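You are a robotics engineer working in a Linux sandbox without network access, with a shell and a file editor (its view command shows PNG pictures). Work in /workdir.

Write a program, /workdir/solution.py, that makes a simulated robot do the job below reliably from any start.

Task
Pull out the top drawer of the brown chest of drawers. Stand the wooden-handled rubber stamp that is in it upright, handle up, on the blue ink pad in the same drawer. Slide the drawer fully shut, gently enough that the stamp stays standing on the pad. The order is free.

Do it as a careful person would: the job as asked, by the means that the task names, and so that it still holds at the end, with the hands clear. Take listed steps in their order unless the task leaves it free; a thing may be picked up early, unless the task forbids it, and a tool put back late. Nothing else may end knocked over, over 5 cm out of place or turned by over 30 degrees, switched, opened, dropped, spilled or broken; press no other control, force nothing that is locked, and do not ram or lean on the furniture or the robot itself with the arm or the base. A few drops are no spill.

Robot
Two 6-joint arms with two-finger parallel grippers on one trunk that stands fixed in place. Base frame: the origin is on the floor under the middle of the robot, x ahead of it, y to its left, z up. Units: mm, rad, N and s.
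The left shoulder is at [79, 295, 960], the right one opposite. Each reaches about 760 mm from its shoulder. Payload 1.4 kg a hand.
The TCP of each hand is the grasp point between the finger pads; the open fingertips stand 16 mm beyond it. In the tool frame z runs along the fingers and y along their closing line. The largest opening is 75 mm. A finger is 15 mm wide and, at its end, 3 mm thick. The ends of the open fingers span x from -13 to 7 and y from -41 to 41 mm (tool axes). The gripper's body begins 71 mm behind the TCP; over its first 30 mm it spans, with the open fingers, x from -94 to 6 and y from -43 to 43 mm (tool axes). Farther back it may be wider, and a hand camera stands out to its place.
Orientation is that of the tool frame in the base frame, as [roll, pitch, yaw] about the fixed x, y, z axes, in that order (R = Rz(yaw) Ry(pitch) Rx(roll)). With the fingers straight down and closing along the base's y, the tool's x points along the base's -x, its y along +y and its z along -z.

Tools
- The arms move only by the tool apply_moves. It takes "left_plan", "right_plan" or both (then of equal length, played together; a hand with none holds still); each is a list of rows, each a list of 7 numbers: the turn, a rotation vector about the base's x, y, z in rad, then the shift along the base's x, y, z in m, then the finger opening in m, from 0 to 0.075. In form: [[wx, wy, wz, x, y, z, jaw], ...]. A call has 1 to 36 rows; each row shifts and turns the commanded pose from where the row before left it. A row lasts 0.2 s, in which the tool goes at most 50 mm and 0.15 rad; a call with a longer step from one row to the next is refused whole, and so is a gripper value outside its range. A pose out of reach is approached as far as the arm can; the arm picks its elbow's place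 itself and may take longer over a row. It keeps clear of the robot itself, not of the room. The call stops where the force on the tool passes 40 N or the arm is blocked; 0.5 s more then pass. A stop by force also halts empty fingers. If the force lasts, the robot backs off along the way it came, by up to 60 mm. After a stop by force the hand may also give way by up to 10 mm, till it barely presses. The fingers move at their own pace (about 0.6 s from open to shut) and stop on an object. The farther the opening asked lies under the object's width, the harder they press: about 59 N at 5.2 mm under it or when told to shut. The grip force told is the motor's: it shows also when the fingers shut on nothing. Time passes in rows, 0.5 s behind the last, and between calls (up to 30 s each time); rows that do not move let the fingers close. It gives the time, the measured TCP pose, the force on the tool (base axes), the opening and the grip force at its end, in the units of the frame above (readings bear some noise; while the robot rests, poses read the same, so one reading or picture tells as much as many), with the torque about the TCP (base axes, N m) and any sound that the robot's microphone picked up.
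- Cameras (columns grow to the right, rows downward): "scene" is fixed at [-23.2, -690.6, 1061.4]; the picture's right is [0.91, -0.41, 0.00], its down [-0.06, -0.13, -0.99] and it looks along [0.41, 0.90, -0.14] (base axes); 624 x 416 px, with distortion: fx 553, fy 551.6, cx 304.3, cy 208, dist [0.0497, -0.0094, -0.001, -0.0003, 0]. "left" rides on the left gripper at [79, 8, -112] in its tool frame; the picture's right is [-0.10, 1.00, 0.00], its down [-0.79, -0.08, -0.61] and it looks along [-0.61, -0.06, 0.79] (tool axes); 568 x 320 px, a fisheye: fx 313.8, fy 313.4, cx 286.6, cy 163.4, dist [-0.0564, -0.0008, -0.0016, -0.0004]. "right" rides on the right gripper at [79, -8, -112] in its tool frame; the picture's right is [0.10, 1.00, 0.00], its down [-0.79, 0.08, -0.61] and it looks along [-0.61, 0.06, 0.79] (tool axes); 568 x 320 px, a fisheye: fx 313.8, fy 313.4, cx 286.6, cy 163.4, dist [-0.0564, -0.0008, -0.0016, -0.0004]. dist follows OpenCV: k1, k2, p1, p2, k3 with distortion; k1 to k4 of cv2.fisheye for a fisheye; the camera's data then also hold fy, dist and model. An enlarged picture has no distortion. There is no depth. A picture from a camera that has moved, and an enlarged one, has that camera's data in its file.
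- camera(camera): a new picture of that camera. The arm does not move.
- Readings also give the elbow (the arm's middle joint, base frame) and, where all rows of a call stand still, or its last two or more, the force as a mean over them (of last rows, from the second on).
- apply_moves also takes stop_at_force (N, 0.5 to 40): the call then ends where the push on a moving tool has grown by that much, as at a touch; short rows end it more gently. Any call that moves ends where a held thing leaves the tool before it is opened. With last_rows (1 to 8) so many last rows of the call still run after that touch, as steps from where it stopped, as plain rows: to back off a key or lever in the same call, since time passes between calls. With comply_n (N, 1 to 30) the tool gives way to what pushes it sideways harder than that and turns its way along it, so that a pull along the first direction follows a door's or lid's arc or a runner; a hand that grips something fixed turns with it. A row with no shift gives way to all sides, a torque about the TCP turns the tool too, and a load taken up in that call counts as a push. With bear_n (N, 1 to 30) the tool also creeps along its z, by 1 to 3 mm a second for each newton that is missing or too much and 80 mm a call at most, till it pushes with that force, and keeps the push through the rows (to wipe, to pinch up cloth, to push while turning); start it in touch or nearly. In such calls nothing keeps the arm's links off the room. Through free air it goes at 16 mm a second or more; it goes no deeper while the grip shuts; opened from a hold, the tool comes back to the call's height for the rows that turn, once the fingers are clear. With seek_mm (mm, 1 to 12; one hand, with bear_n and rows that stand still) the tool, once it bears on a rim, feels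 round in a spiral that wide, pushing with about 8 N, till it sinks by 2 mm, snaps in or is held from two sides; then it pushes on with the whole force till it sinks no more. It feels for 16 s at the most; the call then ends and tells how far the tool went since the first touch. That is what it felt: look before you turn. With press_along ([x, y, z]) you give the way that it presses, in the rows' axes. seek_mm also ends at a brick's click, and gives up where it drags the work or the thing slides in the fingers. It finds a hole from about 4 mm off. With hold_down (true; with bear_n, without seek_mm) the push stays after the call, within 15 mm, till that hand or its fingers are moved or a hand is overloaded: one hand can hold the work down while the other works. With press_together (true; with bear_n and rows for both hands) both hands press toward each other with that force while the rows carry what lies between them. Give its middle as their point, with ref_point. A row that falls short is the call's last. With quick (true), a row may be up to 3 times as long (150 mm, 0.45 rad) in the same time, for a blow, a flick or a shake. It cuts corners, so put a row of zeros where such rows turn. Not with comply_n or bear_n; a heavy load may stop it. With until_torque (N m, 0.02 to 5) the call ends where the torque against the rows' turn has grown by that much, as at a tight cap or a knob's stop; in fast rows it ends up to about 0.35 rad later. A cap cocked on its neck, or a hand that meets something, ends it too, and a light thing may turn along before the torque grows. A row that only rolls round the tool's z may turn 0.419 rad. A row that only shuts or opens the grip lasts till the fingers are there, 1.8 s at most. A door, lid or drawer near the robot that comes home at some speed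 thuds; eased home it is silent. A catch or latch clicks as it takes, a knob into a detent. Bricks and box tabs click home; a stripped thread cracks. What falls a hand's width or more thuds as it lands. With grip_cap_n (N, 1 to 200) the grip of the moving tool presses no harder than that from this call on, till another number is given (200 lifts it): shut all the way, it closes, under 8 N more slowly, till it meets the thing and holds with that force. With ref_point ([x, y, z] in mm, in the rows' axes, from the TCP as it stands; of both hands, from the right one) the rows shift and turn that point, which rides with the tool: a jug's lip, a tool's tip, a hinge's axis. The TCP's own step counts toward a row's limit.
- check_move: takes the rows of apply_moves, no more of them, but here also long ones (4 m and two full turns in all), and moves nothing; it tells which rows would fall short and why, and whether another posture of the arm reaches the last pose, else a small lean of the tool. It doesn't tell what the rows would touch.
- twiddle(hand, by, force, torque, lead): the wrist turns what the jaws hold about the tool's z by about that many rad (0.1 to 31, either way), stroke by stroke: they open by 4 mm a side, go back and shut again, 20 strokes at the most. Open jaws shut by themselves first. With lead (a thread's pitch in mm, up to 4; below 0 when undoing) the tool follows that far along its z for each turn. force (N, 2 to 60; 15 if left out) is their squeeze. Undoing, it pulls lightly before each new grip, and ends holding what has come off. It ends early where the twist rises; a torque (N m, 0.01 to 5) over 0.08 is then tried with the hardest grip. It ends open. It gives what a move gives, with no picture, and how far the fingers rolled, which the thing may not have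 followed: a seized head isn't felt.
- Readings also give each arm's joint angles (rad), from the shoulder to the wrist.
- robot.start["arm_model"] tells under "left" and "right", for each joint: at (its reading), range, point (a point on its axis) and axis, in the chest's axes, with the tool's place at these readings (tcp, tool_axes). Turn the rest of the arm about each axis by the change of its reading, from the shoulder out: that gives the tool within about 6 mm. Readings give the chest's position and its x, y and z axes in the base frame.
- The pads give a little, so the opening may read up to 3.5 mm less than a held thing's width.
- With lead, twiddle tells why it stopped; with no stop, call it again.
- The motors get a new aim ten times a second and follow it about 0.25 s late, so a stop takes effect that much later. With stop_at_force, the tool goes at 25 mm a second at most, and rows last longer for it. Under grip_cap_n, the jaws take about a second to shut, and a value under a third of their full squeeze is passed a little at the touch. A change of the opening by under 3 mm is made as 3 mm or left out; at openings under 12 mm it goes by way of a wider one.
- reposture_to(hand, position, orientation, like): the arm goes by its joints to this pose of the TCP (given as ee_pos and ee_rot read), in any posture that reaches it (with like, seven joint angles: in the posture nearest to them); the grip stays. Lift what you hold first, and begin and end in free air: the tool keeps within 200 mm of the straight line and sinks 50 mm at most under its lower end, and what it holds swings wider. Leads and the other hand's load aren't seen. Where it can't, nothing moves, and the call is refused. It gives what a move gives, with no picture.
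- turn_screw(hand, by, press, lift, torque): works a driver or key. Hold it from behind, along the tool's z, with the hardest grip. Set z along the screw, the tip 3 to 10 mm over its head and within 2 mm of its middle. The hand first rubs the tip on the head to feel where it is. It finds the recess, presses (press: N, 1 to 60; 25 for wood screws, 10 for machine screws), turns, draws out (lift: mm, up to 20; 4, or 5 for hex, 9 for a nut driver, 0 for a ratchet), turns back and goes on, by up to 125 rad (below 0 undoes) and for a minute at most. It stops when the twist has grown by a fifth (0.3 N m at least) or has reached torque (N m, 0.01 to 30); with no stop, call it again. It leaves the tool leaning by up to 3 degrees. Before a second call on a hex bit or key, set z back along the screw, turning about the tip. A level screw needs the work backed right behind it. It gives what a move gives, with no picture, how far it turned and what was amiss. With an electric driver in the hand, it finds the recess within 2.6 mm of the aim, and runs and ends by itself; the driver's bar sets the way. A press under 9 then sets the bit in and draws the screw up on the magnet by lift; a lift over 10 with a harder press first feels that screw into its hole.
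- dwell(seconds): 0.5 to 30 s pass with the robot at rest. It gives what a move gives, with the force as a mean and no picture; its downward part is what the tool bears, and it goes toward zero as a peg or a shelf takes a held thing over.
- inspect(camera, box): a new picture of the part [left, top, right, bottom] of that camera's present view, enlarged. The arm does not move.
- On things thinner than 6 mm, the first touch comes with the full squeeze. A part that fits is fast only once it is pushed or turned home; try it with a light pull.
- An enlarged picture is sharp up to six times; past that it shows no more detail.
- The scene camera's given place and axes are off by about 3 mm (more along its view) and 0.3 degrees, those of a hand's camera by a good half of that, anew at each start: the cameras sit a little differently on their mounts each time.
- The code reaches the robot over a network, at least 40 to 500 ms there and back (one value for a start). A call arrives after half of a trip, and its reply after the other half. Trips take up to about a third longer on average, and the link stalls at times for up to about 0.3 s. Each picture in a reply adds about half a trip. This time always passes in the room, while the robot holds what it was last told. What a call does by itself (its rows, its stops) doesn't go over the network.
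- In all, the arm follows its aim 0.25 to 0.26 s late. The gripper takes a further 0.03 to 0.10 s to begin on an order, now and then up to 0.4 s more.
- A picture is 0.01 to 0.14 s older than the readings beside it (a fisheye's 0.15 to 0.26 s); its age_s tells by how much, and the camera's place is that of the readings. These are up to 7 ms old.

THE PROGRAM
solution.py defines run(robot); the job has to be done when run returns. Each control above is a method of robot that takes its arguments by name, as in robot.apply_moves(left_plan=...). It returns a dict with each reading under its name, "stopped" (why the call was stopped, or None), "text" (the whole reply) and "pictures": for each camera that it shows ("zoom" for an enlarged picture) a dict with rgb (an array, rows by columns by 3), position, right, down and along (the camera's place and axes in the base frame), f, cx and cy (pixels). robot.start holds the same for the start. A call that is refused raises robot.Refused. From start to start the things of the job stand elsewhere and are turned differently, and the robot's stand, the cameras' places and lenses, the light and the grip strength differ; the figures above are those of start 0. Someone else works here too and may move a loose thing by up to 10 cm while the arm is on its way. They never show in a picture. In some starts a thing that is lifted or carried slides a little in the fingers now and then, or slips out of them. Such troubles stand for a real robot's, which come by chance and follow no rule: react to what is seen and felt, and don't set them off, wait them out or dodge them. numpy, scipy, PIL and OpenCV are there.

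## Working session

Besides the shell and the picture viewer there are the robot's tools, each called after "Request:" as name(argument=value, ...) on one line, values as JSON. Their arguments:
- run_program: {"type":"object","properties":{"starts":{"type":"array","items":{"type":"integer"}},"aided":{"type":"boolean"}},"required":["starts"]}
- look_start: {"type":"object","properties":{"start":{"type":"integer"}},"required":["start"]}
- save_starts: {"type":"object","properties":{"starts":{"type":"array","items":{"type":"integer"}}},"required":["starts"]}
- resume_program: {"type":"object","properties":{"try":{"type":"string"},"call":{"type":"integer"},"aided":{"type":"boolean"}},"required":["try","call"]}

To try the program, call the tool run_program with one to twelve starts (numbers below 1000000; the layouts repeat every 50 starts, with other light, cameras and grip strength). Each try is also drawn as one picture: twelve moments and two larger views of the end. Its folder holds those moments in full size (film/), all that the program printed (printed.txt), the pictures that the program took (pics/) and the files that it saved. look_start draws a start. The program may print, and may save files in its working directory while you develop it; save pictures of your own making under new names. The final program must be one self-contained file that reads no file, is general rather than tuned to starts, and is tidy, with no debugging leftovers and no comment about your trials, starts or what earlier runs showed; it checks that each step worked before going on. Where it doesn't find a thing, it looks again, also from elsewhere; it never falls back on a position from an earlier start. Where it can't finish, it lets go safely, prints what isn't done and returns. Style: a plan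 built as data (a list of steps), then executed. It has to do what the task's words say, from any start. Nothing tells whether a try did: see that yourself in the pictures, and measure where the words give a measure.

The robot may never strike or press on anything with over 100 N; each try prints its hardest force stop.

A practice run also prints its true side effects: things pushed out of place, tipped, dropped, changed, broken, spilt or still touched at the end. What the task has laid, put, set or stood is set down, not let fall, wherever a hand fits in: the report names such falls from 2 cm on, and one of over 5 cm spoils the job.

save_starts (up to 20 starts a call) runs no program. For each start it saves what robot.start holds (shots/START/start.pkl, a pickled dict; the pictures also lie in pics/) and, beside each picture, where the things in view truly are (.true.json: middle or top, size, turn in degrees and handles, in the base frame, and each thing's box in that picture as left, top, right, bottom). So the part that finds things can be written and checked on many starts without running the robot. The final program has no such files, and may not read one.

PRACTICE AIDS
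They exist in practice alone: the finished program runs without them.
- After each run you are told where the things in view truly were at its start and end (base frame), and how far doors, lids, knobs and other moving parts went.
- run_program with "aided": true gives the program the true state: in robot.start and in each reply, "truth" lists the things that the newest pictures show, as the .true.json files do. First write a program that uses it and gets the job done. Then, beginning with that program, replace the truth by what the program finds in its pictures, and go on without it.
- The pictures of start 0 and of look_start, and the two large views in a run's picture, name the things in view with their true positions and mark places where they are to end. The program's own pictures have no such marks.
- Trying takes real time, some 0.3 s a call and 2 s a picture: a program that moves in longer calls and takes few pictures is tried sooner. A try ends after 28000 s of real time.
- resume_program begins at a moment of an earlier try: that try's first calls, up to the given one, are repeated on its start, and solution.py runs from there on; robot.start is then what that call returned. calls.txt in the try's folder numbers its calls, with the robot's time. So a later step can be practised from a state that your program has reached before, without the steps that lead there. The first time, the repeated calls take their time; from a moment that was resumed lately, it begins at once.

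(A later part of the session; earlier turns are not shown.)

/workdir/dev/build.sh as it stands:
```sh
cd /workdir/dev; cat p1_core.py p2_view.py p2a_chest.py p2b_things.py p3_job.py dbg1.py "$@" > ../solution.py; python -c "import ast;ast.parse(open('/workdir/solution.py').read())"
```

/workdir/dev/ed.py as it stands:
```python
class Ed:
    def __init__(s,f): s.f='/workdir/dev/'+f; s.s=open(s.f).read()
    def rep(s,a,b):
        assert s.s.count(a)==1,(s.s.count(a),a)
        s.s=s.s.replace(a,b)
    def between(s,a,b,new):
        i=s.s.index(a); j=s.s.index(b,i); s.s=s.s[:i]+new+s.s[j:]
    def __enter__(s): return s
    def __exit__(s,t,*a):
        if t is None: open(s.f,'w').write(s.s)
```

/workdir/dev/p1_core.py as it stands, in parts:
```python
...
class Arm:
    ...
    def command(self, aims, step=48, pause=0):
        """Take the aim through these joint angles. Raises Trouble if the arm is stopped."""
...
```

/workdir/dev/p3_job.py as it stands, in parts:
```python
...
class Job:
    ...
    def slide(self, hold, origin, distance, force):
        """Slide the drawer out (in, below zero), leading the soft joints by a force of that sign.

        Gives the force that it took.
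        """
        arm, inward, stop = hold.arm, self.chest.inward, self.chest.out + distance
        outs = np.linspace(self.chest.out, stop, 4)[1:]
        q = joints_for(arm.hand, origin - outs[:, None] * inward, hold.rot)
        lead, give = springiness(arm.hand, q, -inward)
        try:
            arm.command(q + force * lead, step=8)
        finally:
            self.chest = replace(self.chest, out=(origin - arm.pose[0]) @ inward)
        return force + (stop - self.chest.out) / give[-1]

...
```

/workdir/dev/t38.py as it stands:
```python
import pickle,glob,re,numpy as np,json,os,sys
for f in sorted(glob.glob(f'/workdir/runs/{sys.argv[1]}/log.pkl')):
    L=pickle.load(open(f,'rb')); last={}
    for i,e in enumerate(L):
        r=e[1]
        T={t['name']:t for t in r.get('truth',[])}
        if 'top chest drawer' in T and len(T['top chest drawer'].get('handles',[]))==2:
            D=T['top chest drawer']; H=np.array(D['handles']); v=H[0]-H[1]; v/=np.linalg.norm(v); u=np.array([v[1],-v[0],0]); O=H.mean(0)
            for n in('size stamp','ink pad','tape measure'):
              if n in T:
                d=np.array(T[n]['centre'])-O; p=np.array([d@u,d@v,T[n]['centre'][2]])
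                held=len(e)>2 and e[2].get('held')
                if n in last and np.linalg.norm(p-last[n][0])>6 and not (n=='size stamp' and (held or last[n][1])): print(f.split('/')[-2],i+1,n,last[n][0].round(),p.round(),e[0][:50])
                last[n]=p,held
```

```bash
cd /workdir; for f in runs/024_*/out.txt runs/022_*/out.txt; do echo $f; grep -B0 'ease_out' $f | tail -5 | sed 's/slide.ease_out.move_drawer//' | cut -c1-130; done
```

```text
runs/024_start50/out.txt
  36 t=96 r  n=4 at [ 286.2 -120.5  887.1] off [-152.5   -3.2   -4.9] F [16.   0.8  0.8] w 30.0  
  37 t=98 r  n=4 at [ 280.2 -120.5  887.2] off [-158.5   -3.2   -4.8] F [15.5  1.2 -0.1] w 30.0  
  38 t=99 r  n=4 at [ 273.8 -120.7  887.4] off [-164.9   -3.4   -4.6] F [15.8  0.4  1. ] w 30.0  
  39 t=101 r  n=4 at [ 271.2 -120.8  887.3] off [-167.5   -3.5   -4.7] F [22.5  1.6  0.1] w 30.0  
  40 t=102 r  n=4 at [ 270.5 -120.9  887.2] off [-168.2   -3.6   -4.8] F [25.9  0.3 -0.3] w 30.0  
runs/024_start52/out.txt
  38 t=104 l  n=4 at [335.6 129.5 890.4] off [-106.1    4.9   -1.6] F [12.8  1.1  0.2] w 30.0  
  39 t=105 l  n=4 at [325.8 129.6 890.4] off [-115.9    5.    -1.6] F [18.5 -0.6  0.3] w 30.0  
  40 t=107 l  n=4 at [325.2 129.8 889.9] off [-116.5    5.2   -2.1] F [21.5 -0.7  0.3] w 30.3  
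  41 t=108 l  n=4 at [324.  130.7 889. ] off [-117.7    6.1   -3. ] F [24.1  0.1  0.1] w 30.3  
runs/024_start53/out.txt
  32 t=75 l  n=4 at [292.8 105.5 891.6] off [-147.4   -4.5   -0.4] F [16.  -0.2 -1.2] w 30.0  
  33 t=76 l  n=4 at [284.8 106.6 890.4] off [-155.4   -3.4   -1.6] F [16.2 -1.9 -0.4] w 30.4  
  34 t=78 l  n=4 at [271.8 106.4 890.8] off [-168.4   -3.6   -1.2] F [16.2 -3.  -0.9] w 30.4  
  35 t=79 l  n=4 at [267.2 105.3 890.9] off [-173.    -4.7   -1.1] F [22.6 -0.8  0. ] w 30.2  
  36 t=80 l  n=4 at [266.5 104.9 891.3] off [-173.7   -5.1   -0.7] F [27.8 -0.1 -0.2] w 30.2  
runs/024_start57/out.txt
  38 t=102 l  n=4 at [293.2 122.8 890.6] off [-150.4   -1.3   -1.4] F [13.3  0.3  0.2] w 29.9  
  39 t=104 l  n=4 at [291.3 122.6 890.6] off [-152.3   -1.5   -1.4] F [15.6  0.4  0.6] w 29.9  
  40 t=105 l  n=4 at [287.2 122.6 890.5] off [-156.4   -1.5   -1.5] F [16.  -1.   0.1] w 29.9  
  41 t=107 l  n=4 at [281.3 122.6 890.4] off [-162.3   -1.5   -1.6] F [14.8 -0.1  1.7] w 30.0  
  42 t=108 l  n=4 at [271.7 122.5 890.7] off [-171.9   -1.6   -1.3] F [16.6 -0.4  0. ] w 30.2  
runs/024_start59/out.txt
  39 t=114 l  n=4 at [342.6 115.7 889.8] off [-99.5   3.   -2.2] F [11.6  0.4 -0.2] w 30.0  
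  40 t=116 l  n=4 at [338.6 116.  889.6] off [-103.5    3.3   -2.4] F [13.7 -0.7  0.9] w 30.0  
  41 t=117 l  n=4 at [330.3 116.3 890. ] off [-111.8    3.6   -2. ] F [15.1 -1.3  1.6] w 30.0  
  42 t=119 l  n=4 at [325.4 116.2 890. ] off [-116.7    3.5   -2. ] F [19.2 -1.3  1.7] w 30.0  
  43 t=121 l  n=4 at [324.4 116.2 889.7] off [-117.7    3.5   -2.3] F [21.8 -0.9  1.6] w 30.0  
runs/024_start67/out.txt
  30 t=78 r  n=4 at [ 341.9 -103.2  890.8] off [-99.3   2.9  -1.2] F [15.3 -1.3  0.4] w 29.9  
  31 t=80 r  n=4 at [ 336.7 -103.1  890.7] off [-104.5    3.    -1.3] F [14.5 -1.4  1.5] w 29.9  
  32 t=82 r  n=4 at [ 330.1 -103.   890.8] off [-111.1    3.1   -1.2] F [15.2 -0.4  1.4] w 29.9  
  33 t=83 r  n=4 at [ 321.4 -103.   890.9] off [-119.8    3.1   -1.1] F [18.1 -0.8  0.8] w 29.9  
  34 t=85 r  n=4 at [ 319.2 -103.5  889.6] off [-122.     2.6   -2.4] F [23.3 -0.6  0.4] w 29.9  
runs/024_start73/out.txt
  32 t=82 r  n=4 at [ 336.3 -135.7  888.9] off [-108.7    3.2   -3.1] F [16.5 -2.3 -0.7] w 30.0  
  33 t=84 r  n=4 at [ 325.4 -135.8  888.9] off [-119.6    3.1   -3.1] F [15.5  0.  -0.1] w 30.2  
  34 t=85 r  n=4 at [ 320.3 -135.2  889.3] off [-124.7    3.7   -2.7] F [24.2 -0.5  0.2] w 30.0  
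  35 t=87 r  n=4 at [ 331.  -136.4  891.2] off [-114.     2.5   -0.8] F [ 2.9 -0.4  2.3] w 30.0 stopped in row 4 (right hand): the
  36 reposture_to command//open_drawer [('top ches', 343.0, '')]
runs/024_start78/out.txt
  26 t=63 l  n=4 at [294.2 107.2 891.3] off [-154.4    6.7   -0.7] F [16.4  0.4  1.3] w 30.2  
  27 t=65 l  n=4 at [287.2 107.6 891.8] off [-161.4    7.1   -0.2] F [16.1  0.3  1.7] w 30.0  
  28 t=66 l  n=4 at [279.6 107.9 891.9] off [-169.     7.4   -0.1] F [19.5 -0.8  2.5] w 29.9  
  29 t=68 l  n=4 at [279.  108.2 891.3] off [-169.6    7.7   -0.7] F [25.7  1.   4. ] w 30.0  
runs/022_start1/out.txt
  25 t=62 r  n=4 at [341.7 -88.8 891.9] off [-116.    -0.7   -0.1] F [10.4 -2.2 -0.7] w 30.2  
  26 t=64 r  n=4 at [337.4 -88.8 891.9] off [-120.3   -0.7   -0.1] F [14.5 -1.   0.4] w 29.9  
  27 t=65 r  n=4 at [331.6 -88.8 892.1] off [-126.1   -0.7    0.1] F [15.9 -2.1  1.7] w 29.9  
  28 t=66 r  n=4 at [325.9 -89.  892.3] off [-131.8   -0.9    0.3] F [19.2  1.2  1.4] w 29.9  
  29 t=68 r  n=4 at [325.1 -89.1 892.1] off [-132.6   -1.     0.1] F [23.6 -0.1  1.2] w 29.9  
runs/022_start21/out.txt
  30 t=81 l  n=4 at [289.2 105.9 889.4] off [-148.    -0.4   -2.6] F [17.1  0.   0.2] w 29.7  
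  31 t=83 l  n=4 at [281.6 106.  889.4] off [-155.6   -0.3   -2.6] F [16.8 -0.1  1.5] w 30.1  
  32 t=84 l  n=4 at [272.5 106.3 889.8] off [-164.7   -0.    -2.2] F [17.6 -0.9  1.4] w 30.1  
  33 t=86 l  n=4 at [269.9 107.  888.2] off [-167.3    0.7   -3.8] F [24.5  0.   0.1] w 29.7  
  34 t=88 l  n=4 at [269.4 106.7 888.5] off [-167.8    0.4   -3.5] F [29.8  0.6 -0.2] w 29.7  
runs/022_start24/out.txt
  28 t=70 l  n=4 at [237.7 147.9 889.2] off [-213.3    7.1   -2.8] F [12.7  1.8  0.7] w 29.9  
  29 t=72 l  n=4 at [230.6 148.1 889.1] off [-220.4    7.3   -2.9] F [17.7  2.7  1.6] w 29.9  
  30 t=73 l  n=4 at [230.4 148.5 888.5] off [-220.6    7.7   -3.5] F [23.4  2.7  1.4] w 30.1  
runs/022_start26/out.txt
  38 t=90 l  n=4 at [339.3 112.9 885.3] off [-98.9   3.4  -6.7] F [13.5  2.4 -0.1] w 30.3  
  39 t=91 l  n=4 at [331.8 113.3 885.7] off [-106.4    3.8   -6.3] F [16.6  0.3  0.8] w 30.0  
  40 t=93 l  n=4 at [324.9 113.8 885.9] off [-113.3    4.3   -6.1] F [20.6  1.6  1.2] w 30.0  
  41 t=94 l  n=4 at [323.9 114.  885.2] off [-114.3    4.5   -6.8] F [25.1  1.5  0.9] w 30.3  
runs/022_start27/out.txt
  44 t=107 r  n=4 at [287.3 -39.5 893.1] off [-154.6    0.6    1.1] F [14.  -2.   2.6] w 30.2  
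  45 t=109 r  n=4 at [275.4 -39.7 893.4] off [-166.5    0.4    1.4] F [15.6  0.8  2.5] w 30.4  
  46 t=110 r  n=4 at [274.5 -39.2 893.8] off [-167.4    0.9    1.8] F [22.  -1.6  1.7] w 30.2  
  47 t=112 r  n=4 at [273.9 -39.  893.6] off [-168.     1.1    1.6] F [21.8 -3.7  1.1] w 30.1  
  48 t=113 r  n=4 at [273.1 -38.7 893.4] off [-168.8    1.4    1.4] F [25.  -1.7  0.6] w 30.1  
runs/022_start4/out.txt
  21 t=49 r  n=3 at [ 492.8 -205.3  839.7] off [-238.2  245.     3.5] F [10.8 -9.1  0.9] w 33.8  
  22 t=50 r  n=3 at [ 488.8 -201.2  840. ] off [-242.2  249.1    3.8] F [11.9 -8.4  0.4] w 33.8  
  23 t=51 r  n=3 at [ 487.9 -200.5  840. ] off [-243.1  249.8    3.8] F [15.8 -9.1  1. ] w 33.8  
  24 t=53 r  n=3 at [ 487.9 -200.1  839.9] off [-243.1  250.2    3.7] F [ 15.6 -12.2  -0.5] w 33.8  
  25 t=54 r  n=3 at [ 487.5 -199.7  840.1] off [-243.5  250.6    3.9] F [ 18.2 -12.2   0.5] w 33.8  
```

```bash
cd /workdir/dev; python - <<'E'
from ed import Ed
with Ed('p3_job.py') as e:
    e.rep("arm.command(q + force * lead, step=8)","arm.command(q + force * lead, step=8 if distance else 2)")
E
sh build.sh; python t38.py '024_*'
```

```text
024_start78 100 ink pad [140. 276. 777.] [192. 186. 777.] command/trace/put_stamp/action/run
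024_start78 130 ink pad [190. 186. 777.] [192. 196. 777.] command/trace/put_stamp/action/run
```

Request:
run_program(starts=[128,110,111,112,113,114,115,116,119,122,125,129], aided=true)

```text
start 128: the program ran to its end; ended at 462 s after 224 calls; force stops 0; side effects: none; picture: runs/025_start128/film.png
truly, at the start (base frame, mm): top chest drawer middle [755.0, -100.0, 810.0], slid to 0.0 (shut 0.0, open 343.0); heel strap middle [650.0, 180.0, 1015.0], turned to 0.0 degrees (shut 0.0, open 150.0); heel strap middle [650.0, 90.0, 1015.0], turned to 0.0 degrees (shut 0.0, open 150.0); right finished sandal middle [701.0, 179.0, 991.0], turned 0.0 degrees; left finished sandal middle [701.0, 91.0, 991.0], turned 0.0 degrees
truly, at the end (base frame, mm): top chest drawer middle [755.0, -100.0, 810.0], slid to -0.0 (shut 0.0, open 343.0); size stamp middle [689.0, 182.0, 822.0], turned 88.0 degrees; ink pad middle [725.0, 176.0, 777.0], turned -90.0 degrees; heel strap middle [650.0, 180.0, 1015.0], turned to 0.0 degrees (shut 0.0, open 150.0)
truly, parts that move: top chest drawer slides from 0 (shut) to 343 (open) mm: 0 at the start, 0 to 343 on the way, -0 at the end; heel strap turns from 0 (shut) to 150 (open) degrees: 0 at the start, 0 to 0 on the way, 0 at the end; heel strap turns from 0 (shut) to 150 (open) degrees: 0 at the start, 0 to 0 on the way, 0 at the end; heel strap turns from 0 (shut) to 150 (open) degrees: 0 at the start, 0 to 0 on the way, 0 at the end; second chest drawer slides from 0 (shut) to 343 (open) mm: 0 at the start, 0 to 0 on the way, 0 at the end; kitchen scale tare button slides from 0 (shut) to 2 (open) mm: -0 at the start, -0 to -0 on the way, -0 at the end
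Could not see that the stamp stands on the felt: the stamp had to be set down on the way.
Could not see that the stamp stands on the felt: the stamp had to be set down on the way.
Could not see that the stamp stands on the felt: the stamp had to be set down on the way.
RESULT [ 5.1 -0.6 -0.3] -16.546513590860158
The stamp stands on the ink pad and the drawer is shut.

start 110: the program ran to its end; ended at 237 s after 103 calls; force stops 0; side effects: none; picture: runs/025_start110/film.png
truly, at the start (base frame, mm): top chest drawer middle [755.0, -100.0, 810.0], slid to 0.0 (shut 0.0, open 343.0); heel strap middle [650.0, 90.0, 1015.0], turned to 0.0 degrees (shut 0.0, open 150.0); heel strap middle [650.0, 180.0, 1015.0], turned to 0.0 degrees (shut 0.0, open 150.0); left finished sandal middle [701.0, 91.0, 991.0], turned 0.0 degrees; right finished sandal middle [701.0, 179.0, 991.0], turned 0.0 degrees; index card middle [720.0, -180.0, 951.0], turned -90.0 degrees; marker pen middle [680.0, -370.0, 959.0], turned -80.0 degrees
truly, at the end (base frame, mm): top chest drawer middle [755.0, -100.0, 810.0], slid to -0.0 (shut 0.0, open 343.0); heel strap middle [650.0, 180.0, 1015.0], turned to 0.0 degrees (shut 0.0, open 150.0)
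truly, parts that move: top chest drawer slides from 0 (shut) to 343 (open) mm: 0 at the start, 0 to 343 on the way, -0 at the end; heel strap turns from 0 (shut) to 150 (open) degrees: 0 at the start, 0 to 0 on the way, 0 at the end; heel strap turns from 0 (shut) to 150 (open) degrees: 0 at the start, 0 to 0 on the way, 0 at the end; heel strap turns from 0 (shut) to 150 (open) degrees: 0 at the start, 0 to 0 on the way, 0 at the end; second chest drawer slides from 0 (shut) to 343 (open) mm: 0 at the start, 0 to 0 on the way, 0 at the end; kitchen scale tare button slides from 0 (shut) to 2 (open) mm: -0 at the start, -0 to -0 on the way, -0 at the end
RESULT [-4.9 -3.4 -1. ] -15.450846241219889
The stamp stands on the ink pad and the drawer is shut.

start 111: the program ran to its end; ended at 321 s after 126 calls; force stops 0; side effects: none; picture: runs/025_start111/film.png
truly, at the start (base frame, mm): top chest drawer middle [755.0, -50.0, 810.0], slid to 0.0 (shut 0.0, open 343.0); heel strap middle [650.0, 230.0, 1015.0], turned to 0.0 degrees (shut 0.0, open 150.0); heel strap middle [650.0, 140.0, 1015.0], turned to 0.0 degrees (shut 0.0, open 150.0); right finished sandal middle [701.0, 229.0, 991.0], turned 0.0 degrees; left finished sandal middle [701.0, 141.0, 991.0], turned 0.0 degrees
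truly, at the end (base frame, mm): top chest drawer middle [755.0, -50.0, 810.0], slid to -0.0 (shut 0.0, open 343.0); size stamp middle [775.0, 110.0, 822.0], turned -19.0 degrees; ink pad middle [789.0, 146.0, 777.0], turned -19.0 degrees; heel strap middle [650.0, 230.0, 1015.0], turned to 0.0 degrees (shut 0.0, open 150.0)
truly, parts that move: top chest drawer slides from 0 (shut) to 343 (open) mm: 0 at the start, 0 to 343 on the way, -0 at the end; heel strap turns from 0 (shut) to 150 (open) degrees: 0 at the start, 0 to 0 on the way, 0 at the end; heel strap turns from 0 (shut) to 150 (open) degrees: 0 at the start, 0 to 0 on the way, 0 at the end; heel strap turns from 0 (shut) to 150 (open) degrees: 0 at the start, 0 to 0 on the way, 0 at the end; second chest drawer slides from 0 (shut) to 343 (open) mm: 0 at the start, 0 to 0 on the way, 0 at the end
Could not stand the stamp on the pad: the left arm was stopped (stopped in row 6 (left hand): the held thing left the tool; the commanded pose is now the measured one).
RESULT [-0.8 -0.9 -2.6] -17.880184189382764
The stamp stands on the ink pad and the drawer is shut.

start 112: the program ran to its end; ended at 276 s after 116 calls; force stops 0; side effects: none; picture: runs/025_start112/film.png
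truly, at the start (base frame, mm): top chest drawer middle [805.0, 0.0, 810.0], slid to 0.0 (shut 0.0, open 343.0); heel strap middle [700.0, 280.0, 1015.0], turned to 0.0 degrees (shut 0.0, open 150.0); heel strap middle [700.0, 190.0, 1015.0], turned to 0.0 degrees (shut 0.0, open 150.0)
truly, at the end (base frame, mm): top chest drawer middle [805.0, 0.0, 810.0], slid to -0.0 (shut 0.0, open 343.0); size stamp middle [788.0, 177.0, 822.0], turned 180.0 degrees; ink pad middle [785.0, 211.0, 777.0], turned 1.0 degrees
truly, parts that move: top chest drawer slides from 0 (shut) to 343 (open) mm: 0 at the start, 0 to 343 on the way, -0 at the end; heel strap turns from 0 (shut) to 150 (open) degrees: 0 at the start, 0 to 0 on the way, 0 at the end; heel strap turns from 0 (shut) to 150 (open) degrees: 0 at the start, 0 to 0 on the way, 0 at the end; second chest drawer slides from 0 (shut) to 343 (open) mm: 0 at the start, 0 to 0 on the way, 0 at the end; kitchen scale tare button slides from 0 (shut) to 2 (open) mm: -0 at the start, -0 to -0 on the way, -0 at the end; heel strap turns from 0 (shut) to 150 (open) degrees: 0 at the start, 0 to 0 on the way, 0 at the end
RESULT [2.1 2.5 1.3] -16.080888268927744
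The stamp stands on the ink pad and the drawer is shut.

start 113: the program ran to its end; ended at 243 s after 102 calls; force stops 0; side effects: none; picture: runs/025_start113/film.png
truly, at the start (base frame, mm): top chest drawer middle [705.0, -100.0, 810.0], slid to 0.0 (shut 0.0, open 343.0); heel strap middle [600.0, 90.0, 1015.0], turned to 0.0 degrees (shut 0.0, open 150.0); heel strap middle [600.0, 180.0, 1015.0], turned to 0.0 degrees (shut 0.0, open 150.0); marker pen middle [630.0, -370.0, 959.0], turned -80.0 degrees; left finished sandal middle [651.0, 91.0, 991.0], turned 0.0 degrees; right finished sandal middle [651.0, 179.0, 991.0], turned 0.0 degrees
truly, at the end (base frame, mm): top chest drawer middle [705.0, -100.0, 810.0], slid to -0.0 (shut 0.0, open 343.0); size stamp middle [825.0, 82.0, 822.0], turned -104.0 degrees; ink pad middle [788.0, 89.0, 777.0], turned 75.0 degrees; heel strap middle [600.0, 180.0, 1015.0], turned to 0.0 degrees (shut 0.0, open 150.0); marker pen middle [630.0, -370.0, 959.0], turned -80.0 degrees; heel strap middle [600.0, 90.0, 1015.0], turned to 0.0 degrees (shut 0.0, open 150.0)
truly, parts that move: top chest drawer slides from 0 (shut) to 343 (open) mm: 0 at the start, 0 to 343 on the way, -0 at the end; heel strap turns from 0 (shut) to 150 (open) degrees: 0 at the start, 0 to 0 on the way, 0 at the end; heel strap turns from 0 (shut) to 150 (open) degrees: 0 at the start, 0 to 0 on the way, 0 at the end; second chest drawer slides from 0 (shut) to 343 (open) mm: 0 at the start, 0 to 0 on the way, 0 at the end
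RESULT [ 3.2 -1.  -1.7] -17.767115624544896
The stamp stands on the ink pad and the drawer is shut.

start 114: the program ran to its end; ended at 266 s after 113 calls; force stops 0; side effects: none; picture: runs/025_start114/film.png
truly, at the start (base frame, mm): top chest drawer middle [705.0, 0.0, 810.0], slid to 0.0 (shut 0.0, open 343.0); heel strap middle [600.0, 190.0, 1015.0], turned to 0.0 degrees (shut 0.0, open 150.0); heel strap middle [600.0, 280.0, 1015.0], turned to 0.0 degrees (shut 0.0, open 150.0); left finished sandal middle [651.0, 191.0, 991.0], turned 0.0 degrees; right finished sandal middle [651.0, 279.0, 991.0], turned 0.0 degrees; index card middle [670.0, -80.0, 951.0], turned -90.0 degrees; marker pen middle [630.0, -270.0, 959.0], turned -80.0 degrees
truly, at the end (base frame, mm): top chest drawer middle [705.0, 0.0, 810.0], slid to -0.0 (shut 0.0, open 343.0); size stamp middle [759.0, 95.0, 822.0], turned -26.0 degrees; ink pad middle [739.0, 63.0, 777.0], turned 154.0 degrees; heel strap middle [600.0, 280.0, 1015.0], turned to 0.0 degrees (shut 0.0, open 150.0); heel strap middle [600.0, 190.0, 1015.0], turned to 0.0 degrees (shut 0.0, open 150.0); marker pen middle [630.0, -270.0, 959.0], turned -80.0 degrees; right finished sandal middle [651.0, 279.0, 991.0], turned 0.0 degrees
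truly, parts that move: top chest drawer slides from 0 (shut) to 343 (open) mm: 0 at the start, 0 to 343 on the way, -0 at the end; heel strap turns from 0 (shut) to 150 (open) degrees: 0 at the start, 0 to 0 on the way, 0 at the end; heel strap turns from 0 (shut) to 150 (open) degrees: 0 at the start, 0 to 0 on the way, 0 at the end; second chest drawer slides from 0 (shut) to 343 (open) mm: 0 at the start, 0 to 0 on the way, 0 at the end; kitchen scale tare button slides from 0 (shut) to 2 (open) mm: -0 at the start, -0 to -0 on the way, -0 at the end
RESULT [-0.6 -3.6 -0.9] -14.97758708020147
The stamp stands on the ink pad and the drawer is shut.

start 115: the program ran to its end; ended at 258 s after 105 calls; force stops 0; side effects: none; picture: runs/025_start115/film.png
truly, at the start (base frame, mm): top chest drawer middle [805.0, -50.0, 810.0], slid to 0.0 (shut 0.0, open 343.0); heel strap middle [700.0, 230.0, 1015.0], turned to 0.0 degrees (shut 0.0, open 150.0); heel strap middle [700.0, 140.0, 1015.0], turned to 0.0 degrees (shut 0.0, open 150.0); right finished sandal middle [751.0, 229.0, 991.0], turned 0.0 degrees; left finished sandal middle [751.0, 141.0, 991.0], turned 0.0 degrees
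truly, at the end (base frame, mm): top chest drawer middle [805.0, -50.0, 810.0], slid to -0.0 (shut 0.0, open 343.0); size stamp middle [801.0, 162.0, 822.0], turned -55.0 degrees; ink pad middle [833.0, 177.0, 777.0], turned -64.0 degrees
truly, parts that move: top chest drawer slides from 0 (shut) to 343 (open) mm: 0 at the start, 0 to 343 on the way, -0 at the end; heel strap turns from 0 (shut) to 150 (open) degrees: 0 at the start, 0 to 0 on the way, 0 at the end; heel strap turns from 0 (shut) to 150 (open) degrees: 0 at the start, 0 to 0 on the way, 0 at the end; second chest drawer slides from 0 (shut) to 343 (open) mm: 0 at the start, 0 to 0 on the way, 0 at the end
RESULT [ 0.6 -0.   1.8] -14.541679714736894
The stamp stands on the ink pad and the drawer is shut.

start 116: the program ran to its end; ended at 250 s after 111 calls; force stops 0; side effects: none; picture: runs/025_start116/film.png
truly, at the start (base frame, mm): top chest drawer middle [705.0, 0.0, 810.0], slid to 0.0 (shut 0.0, open 343.0); heel strap middle [600.0, 280.0, 1015.0], turned to 0.0 degrees (shut 0.0, open 150.0); heel strap middle [600.0, 190.0, 1015.0], turned to 0.0 degrees (shut 0.0, open 150.0); right finished sandal middle [651.0, 279.0, 991.0], turned 0.0 degrees; left finished sandal middle [651.0, 191.0, 991.0], turned 0.0 degrees; index card middle [670.0, -80.0, 951.0], turned -90.0 degrees; marker pen middle [630.0, -270.0, 959.0], turned -80.0 degrees
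truly, at the end (base frame, mm): top chest drawer middle [705.0, 0.0, 810.0], slid to -0.0 (shut 0.0, open 343.0); size stamp middle [732.0, 202.0, 822.0], turned -82.0 degrees; ink pad middle [769.0, 200.0, 777.0], turned -92.0 degrees; heel strap middle [600.0, 280.0, 1015.0], turned to 0.0 degrees (shut 0.0, open 150.0); heel strap middle [600.0, 190.0, 1015.0], turned to 0.0 degrees (shut 0.0, open 150.0); marker pen middle [630.0, -270.0, 959.0], turned -80.0 degrees; right finished sandal middle [651.0, 279.0, 991.0], turned 0.0 degrees
truly, parts that move: top chest drawer slides from 0 (shut) to 343 (open) mm: 0 at the start, 0 to 343 on the way, -0 at the end; heel strap turns from 0 (shut) to 150 (open) degrees: 0 at the start, 0 to 0 on the way, 0 at the end; heel strap turns from 0 (shut) to 150 (open) degrees: 0 at the start, 0 to 0 on the way, 0 at the end; second chest drawer slides from 0 (shut) to 343 (open) mm: 0 at the start, 0 to 0 on the way, 0 at the end
RESULT [ 2.   1.  -1.9] -13.643139951998695
The stamp stands on the ink pad and the drawer is shut.

start 119: the program ran to its end; ended at 266 s after 102 calls; force stops 0; side effects: none; picture: runs/025_start119/film.png
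truly, at the start (base frame, mm): top chest drawer middle [755.0, -100.0, 810.0], slid to 0.0 (shut 0.0, open 343.0); heel strap middle [650.0, 180.0, 1015.0], turned to 0.0 degrees (shut 0.0, open 150.0); heel strap middle [650.0, 90.0, 1015.0], turned to 0.0 degrees (shut 0.0, open 150.0); right finished sandal middle [701.0, 179.0, 991.0], turned 0.0 degrees; left finished sandal middle [701.0, 91.0, 991.0], turned 0.0 degrees
truly, at the end (base frame, mm): top chest drawer middle [755.0, -100.0, 810.0], slid to -0.0 (shut 0.0, open 343.0); size stamp middle [859.0, 99.0, 822.0], turned -57.0 degrees; ink pad middle [837.0, 79.0, 777.0], turned 129.0 degrees; heel strap middle [650.0, 180.0, 1015.0], turned to 0.0 degrees (shut 0.0, open 150.0)
truly, parts that move: top chest drawer slides from 0 (shut) to 343 (open) mm: 0 at the start, 0 to 343 on the way, -0 at the end; heel strap turns from 0 (shut) to 150 (open) degrees: 0 at the start, 0 to 0 on the way, 0 at the end; heel strap turns from 0 (shut) to 150 (open) degrees: 0 at the start, 0 to 0 on the way, 0 at the end; heel strap turns from 0 (shut) to 150 (open) degrees: 0 at the start, 0 to 0 on the way, 0 at the end; second chest drawer slides from 0 (shut) to 343 (open) mm: 0 at the start, 0 to 0 on the way, 0 at the end
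RESULT [ 1.3  9.3 -1.7] -6.729429995189037
The stamp stands on the ink pad and the drawer is shut.

start 122: the program ran to its end; ended at 374 s after 163 calls; force stops 0; side effects: none; picture: runs/025_start122/film.png
truly, at the start (base frame, mm): top chest drawer middle [705.0, -100.0, 810.0], slid to 0.0 (shut 0.0, open 343.0); heel strap middle [600.0, 180.0, 1015.0], turned to 0.0 degrees (shut 0.0, open 150.0); heel strap middle [600.0, 90.0, 1015.0], turned to 0.0 degrees (shut 0.0, open 150.0); index card middle [670.0, -180.0, 951.0], turned -90.0 degrees; right finished sandal middle [650.0, 179.0, 991.0], turned 0.0 degrees; left finished sandal middle [650.0, 91.0, 991.0], turned 0.0 degrees; marker pen middle [630.0, -370.0, 959.0], turned -80.0 degrees
truly, at the end (base frame, mm): top chest drawer middle [705.0, -100.0, 810.0], slid to -0.0 (shut 0.0, open 343.0); size stamp middle [785.0, 60.0, 822.0], turned 179.0 degrees; ink pad middle [786.0, 23.0, 777.0], turned 179.0 degrees; heel strap middle [600.0, 180.0, 1015.0], turned to 0.0 degrees (shut 0.0, open 150.0); marker pen middle [630.0, -370.0, 959.0], turned -80.0 degrees; heel strap middle [600.0, 90.0, 1015.0], turned to 0.0 degrees (shut 0.0, open 150.0)
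truly, parts that move: top chest drawer slides from 0 (shut) to 343 (open) mm: 0 at the start, 0 to 343 on the way, -0 at the end; heel strap turns from 0 (shut) to 150 (open) degrees: 0 at the start, 0 to 0 on the way, 0 at the end; heel strap turns from 0 (shut) to 150 (open) degrees: 0 at the start, 0 to 0 on the way, 0 at the end; second chest drawer slides from 0 (shut) to 343 (open) mm: 0 at the start, 0 to 0 on the way, 0 at the end
Could not see that the stamp stands on the felt: the stamp had to be set down on the way.
Could not pick up the stamp: the left arm was stopped (stopped in row 6 (left hand): the held thing left the tool; the commanded pose is now the measured one).
RESULT [-1.3  1.   2.8] -18.00738910722988
The stamp stands on the ink pad and the drawer is shut.

start 125: the program ran to its end; ended at 331 s after 131 calls; force stops 0; side effects: none; picture: runs/025_start125/film.png
truly, at the start (base frame, mm): top chest drawer middle [705.0, 0.0, 810.0], slid to 0.0 (shut 0.0, open 343.0); heel strap middle [600.0, 190.0, 1015.0], turned to 0.0 degrees (shut 0.0, open 150.0); heel strap middle [600.0, 280.0, 1015.0], turned to 0.0 degrees (shut 0.0, open 150.0); left finished sandal middle [651.0, 191.0, 991.0], turned 0.0 degrees; right finished sandal middle [651.0, 279.0, 991.0], turned 0.0 degrees; index card middle [670.0, -80.0, 951.0], turned -90.0 degrees; marker pen middle [630.0, -270.0, 959.0], turned -80.0 degrees
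truly, at the end (base frame, mm): top chest drawer middle [705.0, 0.0, 810.0], slid to -0.0 (shut 0.0, open 343.0); size stamp middle [824.0, 47.0, 822.0], turned -109.0 degrees; ink pad middle [791.0, 59.0, 777.0], turned 71.0 degrees; heel strap middle [600.0, 280.0, 1015.0], turned to 0.0 degrees (shut 0.0, open 150.0); heel strap middle [600.0, 190.0, 1015.0], turned to 0.0 degrees (shut 0.0, open 150.0); marker pen middle [630.0, -270.0, 959.0], turned -80.0 degrees; right finished sandal middle [651.0, 279.0, 991.0], turned 0.0 degrees
truly, parts that move: top chest drawer slides from 0 (shut) to 343 (open) mm: 0 at the start, 0 to 343 on the way, -0 at the end; heel strap turns from 0 (shut) to 150 (open) degrees: 0 at the start, 0 to 0 on the way, 0 at the end; heel strap turns from 0 (shut) to 150 (open) degrees: 0 at the start, 0 to 0 on the way, 0 at the end; second chest drawer slides from 0 (shut) to 343 (open) mm: 0 at the start, 0 to 0 on the way, 0 at the end; kitchen scale tare button slides from 0 (shut) to 2 (open) mm: -0 at the start, -0 to -0 on the way, -0 at the end
Could not pick up the stamp: the right arm was stopped (stopped in row 8 (right hand): the held thing left the tool; the commanded pose is now the measured one).
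RESULT [5.4 0.5 3.5] -16.52277439809516
The stamp stands on the ink pad and the drawer is shut.

start 129: the program ran to its end; ended at 299 s after 110 calls; force stops 0; side effects: none; picture: runs/025_start129/film.png
truly, at the start (base frame, mm): top chest drawer middle [755.0, -50.0, 810.0], slid to 0.0 (shut 0.0, open 343.0); heel strap middle [650.0, 140.0, 1015.0], turned to 0.0 degrees (shut 0.0, open 150.0); heel strap middle [650.0, 230.0, 1015.0], turned to 0.0 degrees (shut 0.0, open 150.0); index card middle [720.0, -130.0, 951.0], turned -90.0 degrees; marker pen middle [680.0, -320.0, 959.0], turned -80.0 degrees; left finished sandal middle [701.0, 141.0, 991.0], turned 0.0 degrees; right finished sandal middle [701.0, 229.0, 991.0], turned 0.0 degrees
truly, at the end (base frame, mm): top chest drawer middle [755.0, -50.0, 810.0], slid to -0.0 (shut 0.0, open 343.0); size stamp middle [752.0, 97.0, 822.0], turned 143.0 degrees; ink pad middle [776.0, 124.0, 777.0], turned -38.0 degrees; heel strap middle [650.0, 230.0, 1015.0], turned to 0.0 degrees (shut 0.0, open 150.0)
truly, parts that move: top chest drawer slides from 0 (shut) to 343 (open) mm: 0 at the start, 0 to 343 on the way, -0 at the end; heel strap turns from 0 (shut) to 150 (open) degrees: 0 at the start, 0 to 0 on the way, 0 at the end; heel strap turns from 0 (shut) to 150 (open) degrees: 0 at the start, 0 to 0 on the way, 0 at the end; heel strap turns from 0 (shut) to 150 (open) degrees: 0 at the start, 0 to 0 on the way, 0 at the end; second chest drawer slides from 0 (shut) to 343 (open) mm: 0 at the start, 0 to 0 on the way, 0 at the end
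RESULT [-2.3  2.2  5.8] -16.13304847983932
The stamp stands on the ink pad and the drawer is shut.
```

```bash
cd /workdir; grep -v '^  ' runs/025_start128/out.txt | grep -v 'see_stamp\|^close\|STEP' | cut -c1-200; echo; grep -v '^  ' runs/025_start122/out.txt | grep -v '^close\|STEP'| cut -c1-200; cd dev; python t38.py '025_*'
```

```text
STATE [ 586.3 -101.4   -0.2    0. ] False
hold knob right [  2. 201. 829.] [ 1.  -0.  -0.3] 200.08333333333331
hold rim left [ 41.5 200.  892. ] [-0.  -0.3 -0.9] 343.0
STATE [ 586.3 -101.4   -0.2  343. ] False
STATE [ 586.3 -101.4   -0.2  343. ] (array([-211.5,  181.3,  835. ]), 30) (array([-232. ,  294.9,  782.5]), 88) [-196.  -56.  805.]
move left pad_goals merit -17 room 10 z [ 0.  -0.3 -1. ] [-0.3  0.2 -1. ] lean -0.25 [-232.   294.9  848.5] -10
held 0.97 0.82 [-0.1 -0.2 -0.5] [-2.2 -0.7 -0.6]
STATE [ 586.3 -101.4   -0.2  343. ] (array([-220.4,  169.7,  865.5]), 30) (array([-232. ,  294.9,  782.5]), 88) [-196.  -56.  805.]
move left floor_goals merit 24 room 13 z [ 0.  -0.3 -1. ] [ 0.1 -0.3 -0.9] lean -0.3 [-168.  150.  835.] -45
peek 0.4444444444444444 0.4444444444444444 5 6
move left floor_goals merit 24 room 13 z [ 0.  -0.3 -1. ] [ 0.1 -0.3 -0.9] lean -0.3 [-168.  150.  835.] -45
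held 0.97 0.82 [-0.8 -0.   0.7] [0.2 0.5 0.4]
STATE [ 586.3 -101.4   -0.2  343. ] (array([-168.,  150.,  835.]), 43) (array([-232. ,  294.9,  782.5]), 88) [-196.  -56.  805.]
Could not see that the stamp stands on the felt: the stamp had to be set down on the way.
STATE [ 586.3 -101.4   -0.2  343. ] (array([-172.5,  154.4,  835. ]), 42) (array([-240.4,  289.4,  782.5]), 87) [-218.4  -29.4  805. ]
move left pad_goals merit 5 room 7 z [-0.  -0.3 -0.9] [-0.2  0.3 -0.9] lean 0.0 [-240.4  289.4  848.5] 0
held 0.95 0.85 [-0.9 -0.4  2.3] [-1.2 -1.2 -2.8]
STATE [ 586.3 -101.4   -0.2  343. ] (array([-171. ,  149.1,  862.5]), 44) (array([-240.4,  289.4,  782.5]), 87) [-218.4  -29.4  805. ]
move left floor_goals merit 19 room 9 z [-0.1 -0.3 -0.9] [-0.  -0.4 -0.9] lean -0.03 [-168.  150.  835.] -45
peek 0.0 0.0 1 2
move left floor_goals merit 19 room 9 z [-0.1 -0.3 -0.9] [-0.  -0.4 -0.9] lean -0.03 [-168.  150.  835.] -45
held 0.95 0.84 [ 1.1 -0.3 -2.5] [-0.  -1.2 -1. ]
STATE [ 586.3 -101.4   -0.2  343. ] (array([-168.,  150.,  835.]), 42) (array([-240.4,  289.4,  782.5]), 87) [-218.4  -29.4  805. ]
Could not see that the stamp stands on the felt: the stamp had to be set down on the way.
STATE [ 586.3 -101.4   -0.2  343. ] (array([-172.4,  154.3,  835. ]), 39) (array([-241.6,  288.6,  782.5]), 87) [-218.2  -28.6  805. ]
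move left pad_goals merit 1 room 6 z [-0.1 -0.3 -0.9] [-0.2  0.3 -0.9] lean 0.0 [-241.6  288.6  848.5] 0
held 0.95 0.84 [-0.6 -0.2  0.3] [-1.3 -2.1 -2.1]
STATE [ 586.3 -101.4   -0.2  343. ] (array([-172.2,  148. ,  867.2]), 41) (array([-241.6,  288.6,  782.5]), 87) [-218.2  -28.6  805. ]
move left floor_goals merit 18 room 7 z [-0.1 -0.3 -0.9] [-0.  -0.4 -0.9] lean -0.03 [-168.  150.  835.] -45
peek 0.0 0.0 1 2
move left floor_goals merit 18 room 7 z [-0.1 -0.3 -0.9] [-0.  -0.4 -0.9] lean -0.03 [-168.  150.  835.] -45
held 0.94 0.83 [ 0.5 -0.1 -0.4] [0.2 0.5 2.3]
STATE [ 586.3 -101.4   -0.2  343. ] (array([-168.,  150.,  835.]), 42) (array([-241.6,  288.6,  782.5]), 87) [-218.2  -28.6  805. ]
Could not see that the stamp stands on the felt: the stamp had to be set down on the way.
STATE [ 586.3 -101.4   -0.2  343. ] (array([-170.2,  159.8,  835. ]), 42) (array([-246.7,  286.7,  782.5]), 87) [-209.4  -53.7  805. ]
move left pad_goals merit -1 room 7 z [ 0.3  0.1 -1. ] [ 0.2  0.3 -1. ] lean 0.25 [-246.7  286.7  848.5] 0
held 0.95 0.88 [-0.9 -0.   1.4] [1.3 5.1 0.7]
STATE [ 586.3 -101.4   -0.2  343. ] (array([-166.1,  158.9,  868. ]), 43) (array([-246.7,  286.7,  782.5]), 87) [-209.4  -53.7  805. ]
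move left pad_goals merit 7 room 9 z [ 0.3  0.1 -1. ] [ 0.3  0.3 -0.9] lean 0.28 [-246.7  286.7  848.5] 0
peek 0.2222222222222222 0.0 7 14
held 0.94 0.9 [ 1.  -0.1  0.6] [ 0.  -1.1  0.9]
see_pad 0.95 0.17 [ 5.5  2.7 -0.2]
move left pad_goals merit 5 room 6 z [ 0.3  0.2 -0.9] [ 0.3  0.3 -0.9] lean 0.27 [-241.2  289.4  848.5] 0
held 0.97 0.04 [-0.3  0.3 -0.3] [-0.2  0.6 -0.3]
see_pad 0.0 0.0 [0. 0. 0.]
STATE [ 586.3 -101.4   -0.2  343. ] (array([-241.2,  289.4,  848.5]), 87) (array([-241.2,  289.4,  782.5]), 87) [-209.4  -53.7  805. ]
check 0.95 0.96 0.6 [-2.6 -0.9 -0.4] [ 2.5 -0.5]
see_pad 0.95 0.46 [-3.8 -4.5 -3.4]
RESULT [ 5.1 -0.6 -0.3] -16.546513590860158
STATE [ 586.3 -101.4   -0.2  343. ] (array([-241.2,  289.4,  848.5]), 87) (array([-241.2,  289.4,  782.5]), 87) [-209.4  -53.7  805. ]
hold rim right [ 41.5 -40.  892. ] [ 0.   0.3 -0.9] 128.625
hold face left [  9. 120. 830.] [ 1.  -0.  -0.3] 0.0
STATE [ 586.3 -101.4   -0.2    0. ] False
STATE [ 586.3 -101.4   -0.2    0. ] False
The stamp stands on the ink pad and the drawer is shut.

STATE [533.1 -94.4   0.2   0. ] False
hold knob right [  2. 201. 829.] [ 1.   0.  -0.3] 142.91666666666666
hold rim left [ 41.5 200.  892. ] [ 0.  -0.3 -0.9] 343.0
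STATE [533.1 -94.4   0.2 343. ] False
STATE [533.1 -94.4   0.2 343. ] (array([-239.9,   64.5,  835. ]), 2) (array([-96.2, 155.2, 782.5]), 2) [-203.  -119.6  805. ]
move right floor_goals merit 28 room 11 z [-0.1  0.1 -1. ] [ 0.1 -0.1 -1. ] lean 0.0 [-78. -50. 835.] 0
see_stamp 0.95 1.0 [-1.1  0.   3.1]
see_stamp 0.94 0.96 [3.1 0.6 0.5]
see_stamp 0.93 0.97 [ 0.6 -0.5  0.3]
held 0.9 0.82 [-1.5  1.2 -0.7] [ 0.4  2.7 -0.7]
STATE [533.1 -94.4   0.2 343. ] (array([-237.8,   62.9,  873.9]), 3) (array([-96.2, 155.2, 782.5]), 2) [-203.  -119.6  805. ]
move right floor_goals merit 35 room 15 z [-0.1  0.1 -1. ] [-0.1  0.1 -1. ] lean 0.01 [-213.  150.  835.] 0
peek 0.7777777777777778 0.3333333333333333 0 9
move right floor_goals merit 35 room 15 z [-0.1  0.1 -1. ] [-0.1  0.1 -1. ] lean 0.01 [-213.  150.  835.] 0
held 0.88 0.83 [-1.2  0.2  1. ] [ 0.1 -2.   0.1]
STATE [533.1 -94.4   0.2 343. ] (array([-213.,  150.,  835.]), 2) (array([-96.2, 155.2, 782.5]), 2) [-203.  -119.6  805. ]
Could not see that the stamp stands on the felt: the stamp had to be set down on the way.
STATE [533.1 -94.4   0.2 343. ] (array([-217.7,  146.9,  835. ]), 2) (array([-88. , 150.2, 782.5]), 1) [-186.8 -117.1  805. ]
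move left pad_goals merit 16 room 25 z [-0.1 -0.1 -1. ] [ 0.1  0.1 -1. ] lean 0.0 [-88.  150.2 848.5] 0
see_stamp 0.97 1.0 [5.6 3.1 0.6]
see_stamp 0.97 1.0 [-4.8 -2.1  3.3]
see_stamp 0.96 1.0 [0.3 0.4 0.3]
Could not pick up the stamp: the left arm was stopped (stopped in row 6 (left hand): the held thing left the tool; the commanded pose is now the measured one).
STATE [533.1 -94.4   0.2 343. ] (array([-214.1,  145.7,  835. ]), -178) (array([-88.1, 151.5, 782.5]), 2) [-196.2 -137.6  805. ]
move left pad_goals merit 22 room 18 z [-0. -0. -1.] [-0. -0. -1.] lean 0.0 [-88.1 151.5 848.5] 0
see_stamp 0.98 1.0 [1.3 0.7 3.7]
see_stamp 0.98 1.0 [-1.6  1.6  0.6]
held 0.97 0.89 [-0.5 -0.5 -2.7] [ 2.  -0.5 -0. ]
STATE [533.1 -94.4   0.2 343. ] (array([-215.6,  148.1,  874.9]), -175) (array([-88.1, 151.5, 782.5]), 2) [-196.2 -137.6  805. ]
move left pad_goals merit 24 room 30 z [-0.  0. -1.] [ 0. -0. -1.] lean 0.04 [-88.1 151.5 848.5] 0
peek 1.0 1.0 41 42
move left pad_goals merit 24 room 30 z [-0.  0. -1.] [ 0. -0. -1.] lean 0.04 [-88.1 151.5 848.5] 0
held 0.95 0.84 [ 0.  -0.8  1.3] [-0.4  0.6  2.5]
see_pad 0.95 0.44 [-1.  -2.   1.8]
STATE [533.1 -94.4   0.2 343. ] (array([-89.2, 149.6, 848.5]), 2) (array([-89.2, 149.6, 782.5]), 1) [-196.2 -137.6  805. ]
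check 0.84 1.0 0.6 [-1.3 -2.2  2.7] [-2.1  0.8]
see_pad 0.91 0.54 [ 3.7 -1.9  0.7]
RESULT [-1.3  1.   2.8] -18.00738910722988
STATE [533.1 -94.4   0.2 343. ] (array([-89.2, 149.6, 848.5]), 2) (array([-89.2, 149.6, 782.5]), 1) [-196.2 -137.6  805. ]
hold rim left [ 41.5 200.  892. ] [ 0.  -0.3 -0.9] 100.04166666666669
hold face right [  9.  60. 830.] [ 1.   0.  -0.3] 0.0
STATE [533.1 -94.4   0.2   0. ] False
STATE [533.1 -94.4   0.2   0. ] False
The stamp stands on the ink pad and the drawer is shut.
```

```bash
cd /workdir; for s in 111 122 125; do echo == $s; grep -B9 -A1 'left the tool; the commanded pose is now the measured one *$' runs/025_start$s/out.txt | cut -c1-230 | sed 's/picture.look.//'; done; echo == 78;  grep -B9 -A1 'left the tool; the commanded pose is now the measured one *$' runs/024_start78/out.txt | cut -c1-230 | sed 's/picture.look.//'
```

```text
== 111
  49 t=131 l grip/take_stamp/action n=2 at [405.6   2.9 835.2] off [-1.   0.7 -1.4] F [ 1.  -1.1  1. ] w 28.5  
  50 t=133 l trace/glide/take_stamp n=8 at [405.6   3.9 872.1] off [-0.   1.  -1.1] F [-3.2  1.6 -1.8] w 28.5  
  51 camera see_held_stamp/take_stamp/action [('top ches', 343.0, ''), ('size sta', [410.0, 8.0, 845.0], 0), ('ink pad', [446.0, 146.0, 777.0], 0)]
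held 0.98 0.9 [-1.9 -0.7 -1.2] [0.6 2.5 0.1]
STATE [586.9 -52.5  -1.3 343. ] (array([-178.6,   55. ,  871.3]), 102) (array([-156.6,  155.4,  782.5]), -21) [-180.8 -107.   805. ]
STEP stand the stamp on the pad
move left pad_goals merit 26 room 30 z [-0.  0. -1.] [ 0. -0. -1.] lean 0.01 [-156.6  155.4  848.5] 0
peek 1.0 1.0 27 28
move left pad_goals merit 26 room 30 z [-0.  0. -1.] [ 0. -0. -1.] lean 0.01 [-156.6  155.4  848.5] 0
  52 t=137 l trace/put_stamp/action n=29 at [408.1  24.1 875.4] off [-25.8 -87.5   1.8] F [0.8 0.1 0. ] w 0.0 stopped in row 6 (left hand): the held thing left the tool; the commanded pose is now the measured one 
  53 reposture_to command/trace/put_stamp/action/run [('top ches', 343.0, ''), ('size sta', [413.0, 16.0, 808.0], 0), ('ink pad', [446.0, 146.0, 777.0], 0)]
== 122
  83 t=197 l trace/glide/take_stamp n=6 at [322.6  58.3 877.1] off [-0.6  0.  -0.3] F [-0.7  0.6  2. ] w 65.6  
  84 t=199 l trace/glide/take_stamp n=6 at [318.9  53.5 838.3] off [-0.   0.7  0.2] F [0.5 1.4 1.9] w 65.6  
  85 camera see_stamp/take_stamp/action [('top ches', 343.0, ''), ('size sta', [318.0, 57.0, 808.0], 0), ('ink pad', [443.0, 23.0, 777.0], 0)]
see_stamp 0.97 1.0 [-4.8 -2.1  3.3]
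  86 t=201 l trace/glide/take_stamp n=2 at [311.7  53.6 837.9] off [-2.4  2.9 -3.5] F [ 3.2 -1.3 -0.8] w 65.6  
  87 t=202 l settle/take_stamp/action n=2 at [312.6  49.7 842. ] off [-1.5 -1.   0.6] F [-0.7  3.1 -1.6] w 65.6  
  88 camera see_stamp/take_stamp/action [('top ches', 343.0, ''), ('size sta', [318.0, 57.0, 808.0], 0), ('ink pad', [443.0, 23.0, 777.0], 0)]
see_stamp 0.96 1.0 [0.3 0.4 0.3]
  89 t=204 l grip/take_stamp/action n=2 at [314.3  49.6 843.9] off [ 0.2 -1.1  2.5] F [ 0.9 -0.4  0.5] w 28.4  
  90 t=206 l trace/glide/take_stamp n=8 at [313.8  50.3 871.8] off [ -0.5   0.7 -10.1] F [0.2 0.  0.1] w 0.0 stopped in row 6 (left hand): the held thing left the tool; the commanded pose is now the measured one 
  91 reposture_to command/trace/glide/take_stamp/action [('top ches', 343.0, ''), ('size sta', [319.0, 57.0, 808.0], 0), ('ink pad', [443.0, 23.0, 777.0], 0)]
== 125
move right pad_goals merit 8 room 30 z [ 0.4 -0.1 -0.9] [ 0.4 -0.  -0.9] lean -0.24 [-47.6  52.1 848.5] 10
  53 t=151 r trace/travel/come_near n=25 at [ 406.1 -101.2  911.4] off [0.6 0.1 0.9] F [ 1.  -0.6  1.9] w 66.0  
  54 camera see_stamp/take_stamp/action [('top ches', 343.0, ''), ('size sta', [438.0, -102.0, 808.0], 0), ('ink pad', [447.0, 59.0, 777.0], 0)]
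see_stamp 0.92 1.0 [ 3.5  1.6 -1.5]
  55 t=154 r trace/glide/take_stamp n=7 at [ 426.1 -103.2  872.9] off [ 0.5 -0.8  0.2] F [-0.5  0.4  1.6] w 66.0  
  56 t=156 r trace/glide/take_stamp n=6 at [ 440.9 -105.6  836.3] off [-1.2 -0.5 -0.1] F [-0.2  0.7  1.1] w 66.0  
  57 camera see_stamp/take_stamp/action [('top ches', 343.0, ''), ('size sta', [438.0, -102.0, 808.0], 0), ('ink pad', [447.0, 59.0, 777.0], 0)]
see_stamp 0.91 0.97 [-0.2 -0.1  0.5]
  58 t=158 r grip/take_stamp/action n=2 at [ 441.7 -105.2  836. ] off [-0.4 -0.1 -0.4] F [-1.1  1.9  1.8] w 29.0  
  59 t=160 r trace/glide/take_stamp n=8 at [ 441.7 -105.2  871.7] off [ 0.  -0.  -2.3] F [ 0.3  0.8 -0.4] w 0.0 stopped in row 8 (right hand): the held thing left the tool; the commanded pose is now the measured one 
  60 reposture_to command/trace/glide/take_stamp/action [('top ches', 343.0, ''), ('size sta', [442.0, -102.0, 808.0], 0), ('ink pad', [447.0, 59.0, 777.0], 0)]
== 78
  127 t=266 l grip/take_stamp/action n=2 at [418.7  46.6 851.5] off [-0.5 -0.   1. ] F [-0.7  0.9  1.4] w 28.8  
  128 t=268 l trace/glide/take_stamp n=6 at [417.5  47.4 872. ] off [-1.2  0.8 -4. ] F [ 0.3  1.2 -2.1] w 28.5  
  129 camera see_held_stamp/take_stamp/action [('top ches', 343.0, ''), ('size sta', [419.0, 52.0, 842.0], 2), ('ink pad', [432.0, 86.0, 777.0], 0)]
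held 0.95 0.7 [ 0.8  0.3 -0.9] [ 0.  -1.3 -4.7]
STATE [ 580.8 -101.8   -1.   343. ] (array([-165.7,  148. ,  870.2]), 135) (array([-185.1,  158.1,  782.5]), 127) [-190.   -65.4  805. ]
STEP stand the stamp on the pad
move left pad_goals merit 30 room 30 z [-0.1 -0.3 -0.9] [-0.1 -0.3 -0.9] lean -0.02 [-185.1  158.1  848.5] 0
peek 1.0 1.0 2 3
move left pad_goals merit 30 room 30 z [-0.1 -0.3 -0.9] [-0.1 -0.3 -0.9] lean -0.02 [-185.1  158.1  848.5] 0
  130 t=271 l trace/put_stamp/action n=4 at [395.8  58.  870.5] off [-2.2  0.  -4.3] F [ 0.4 -0.5 -0.2] w 0.0 stopped in row 4 (left hand): the held thing left the tool; the commanded pose is now the measured one 
  131 reposture_to command/trace/put_stamp/action/run [('top ches', 343.0, ''), ('size sta', [402.0, 76.0, 822.0], 0), ('ink pad', [434.0, 96.0, 777.0], 0)]
```

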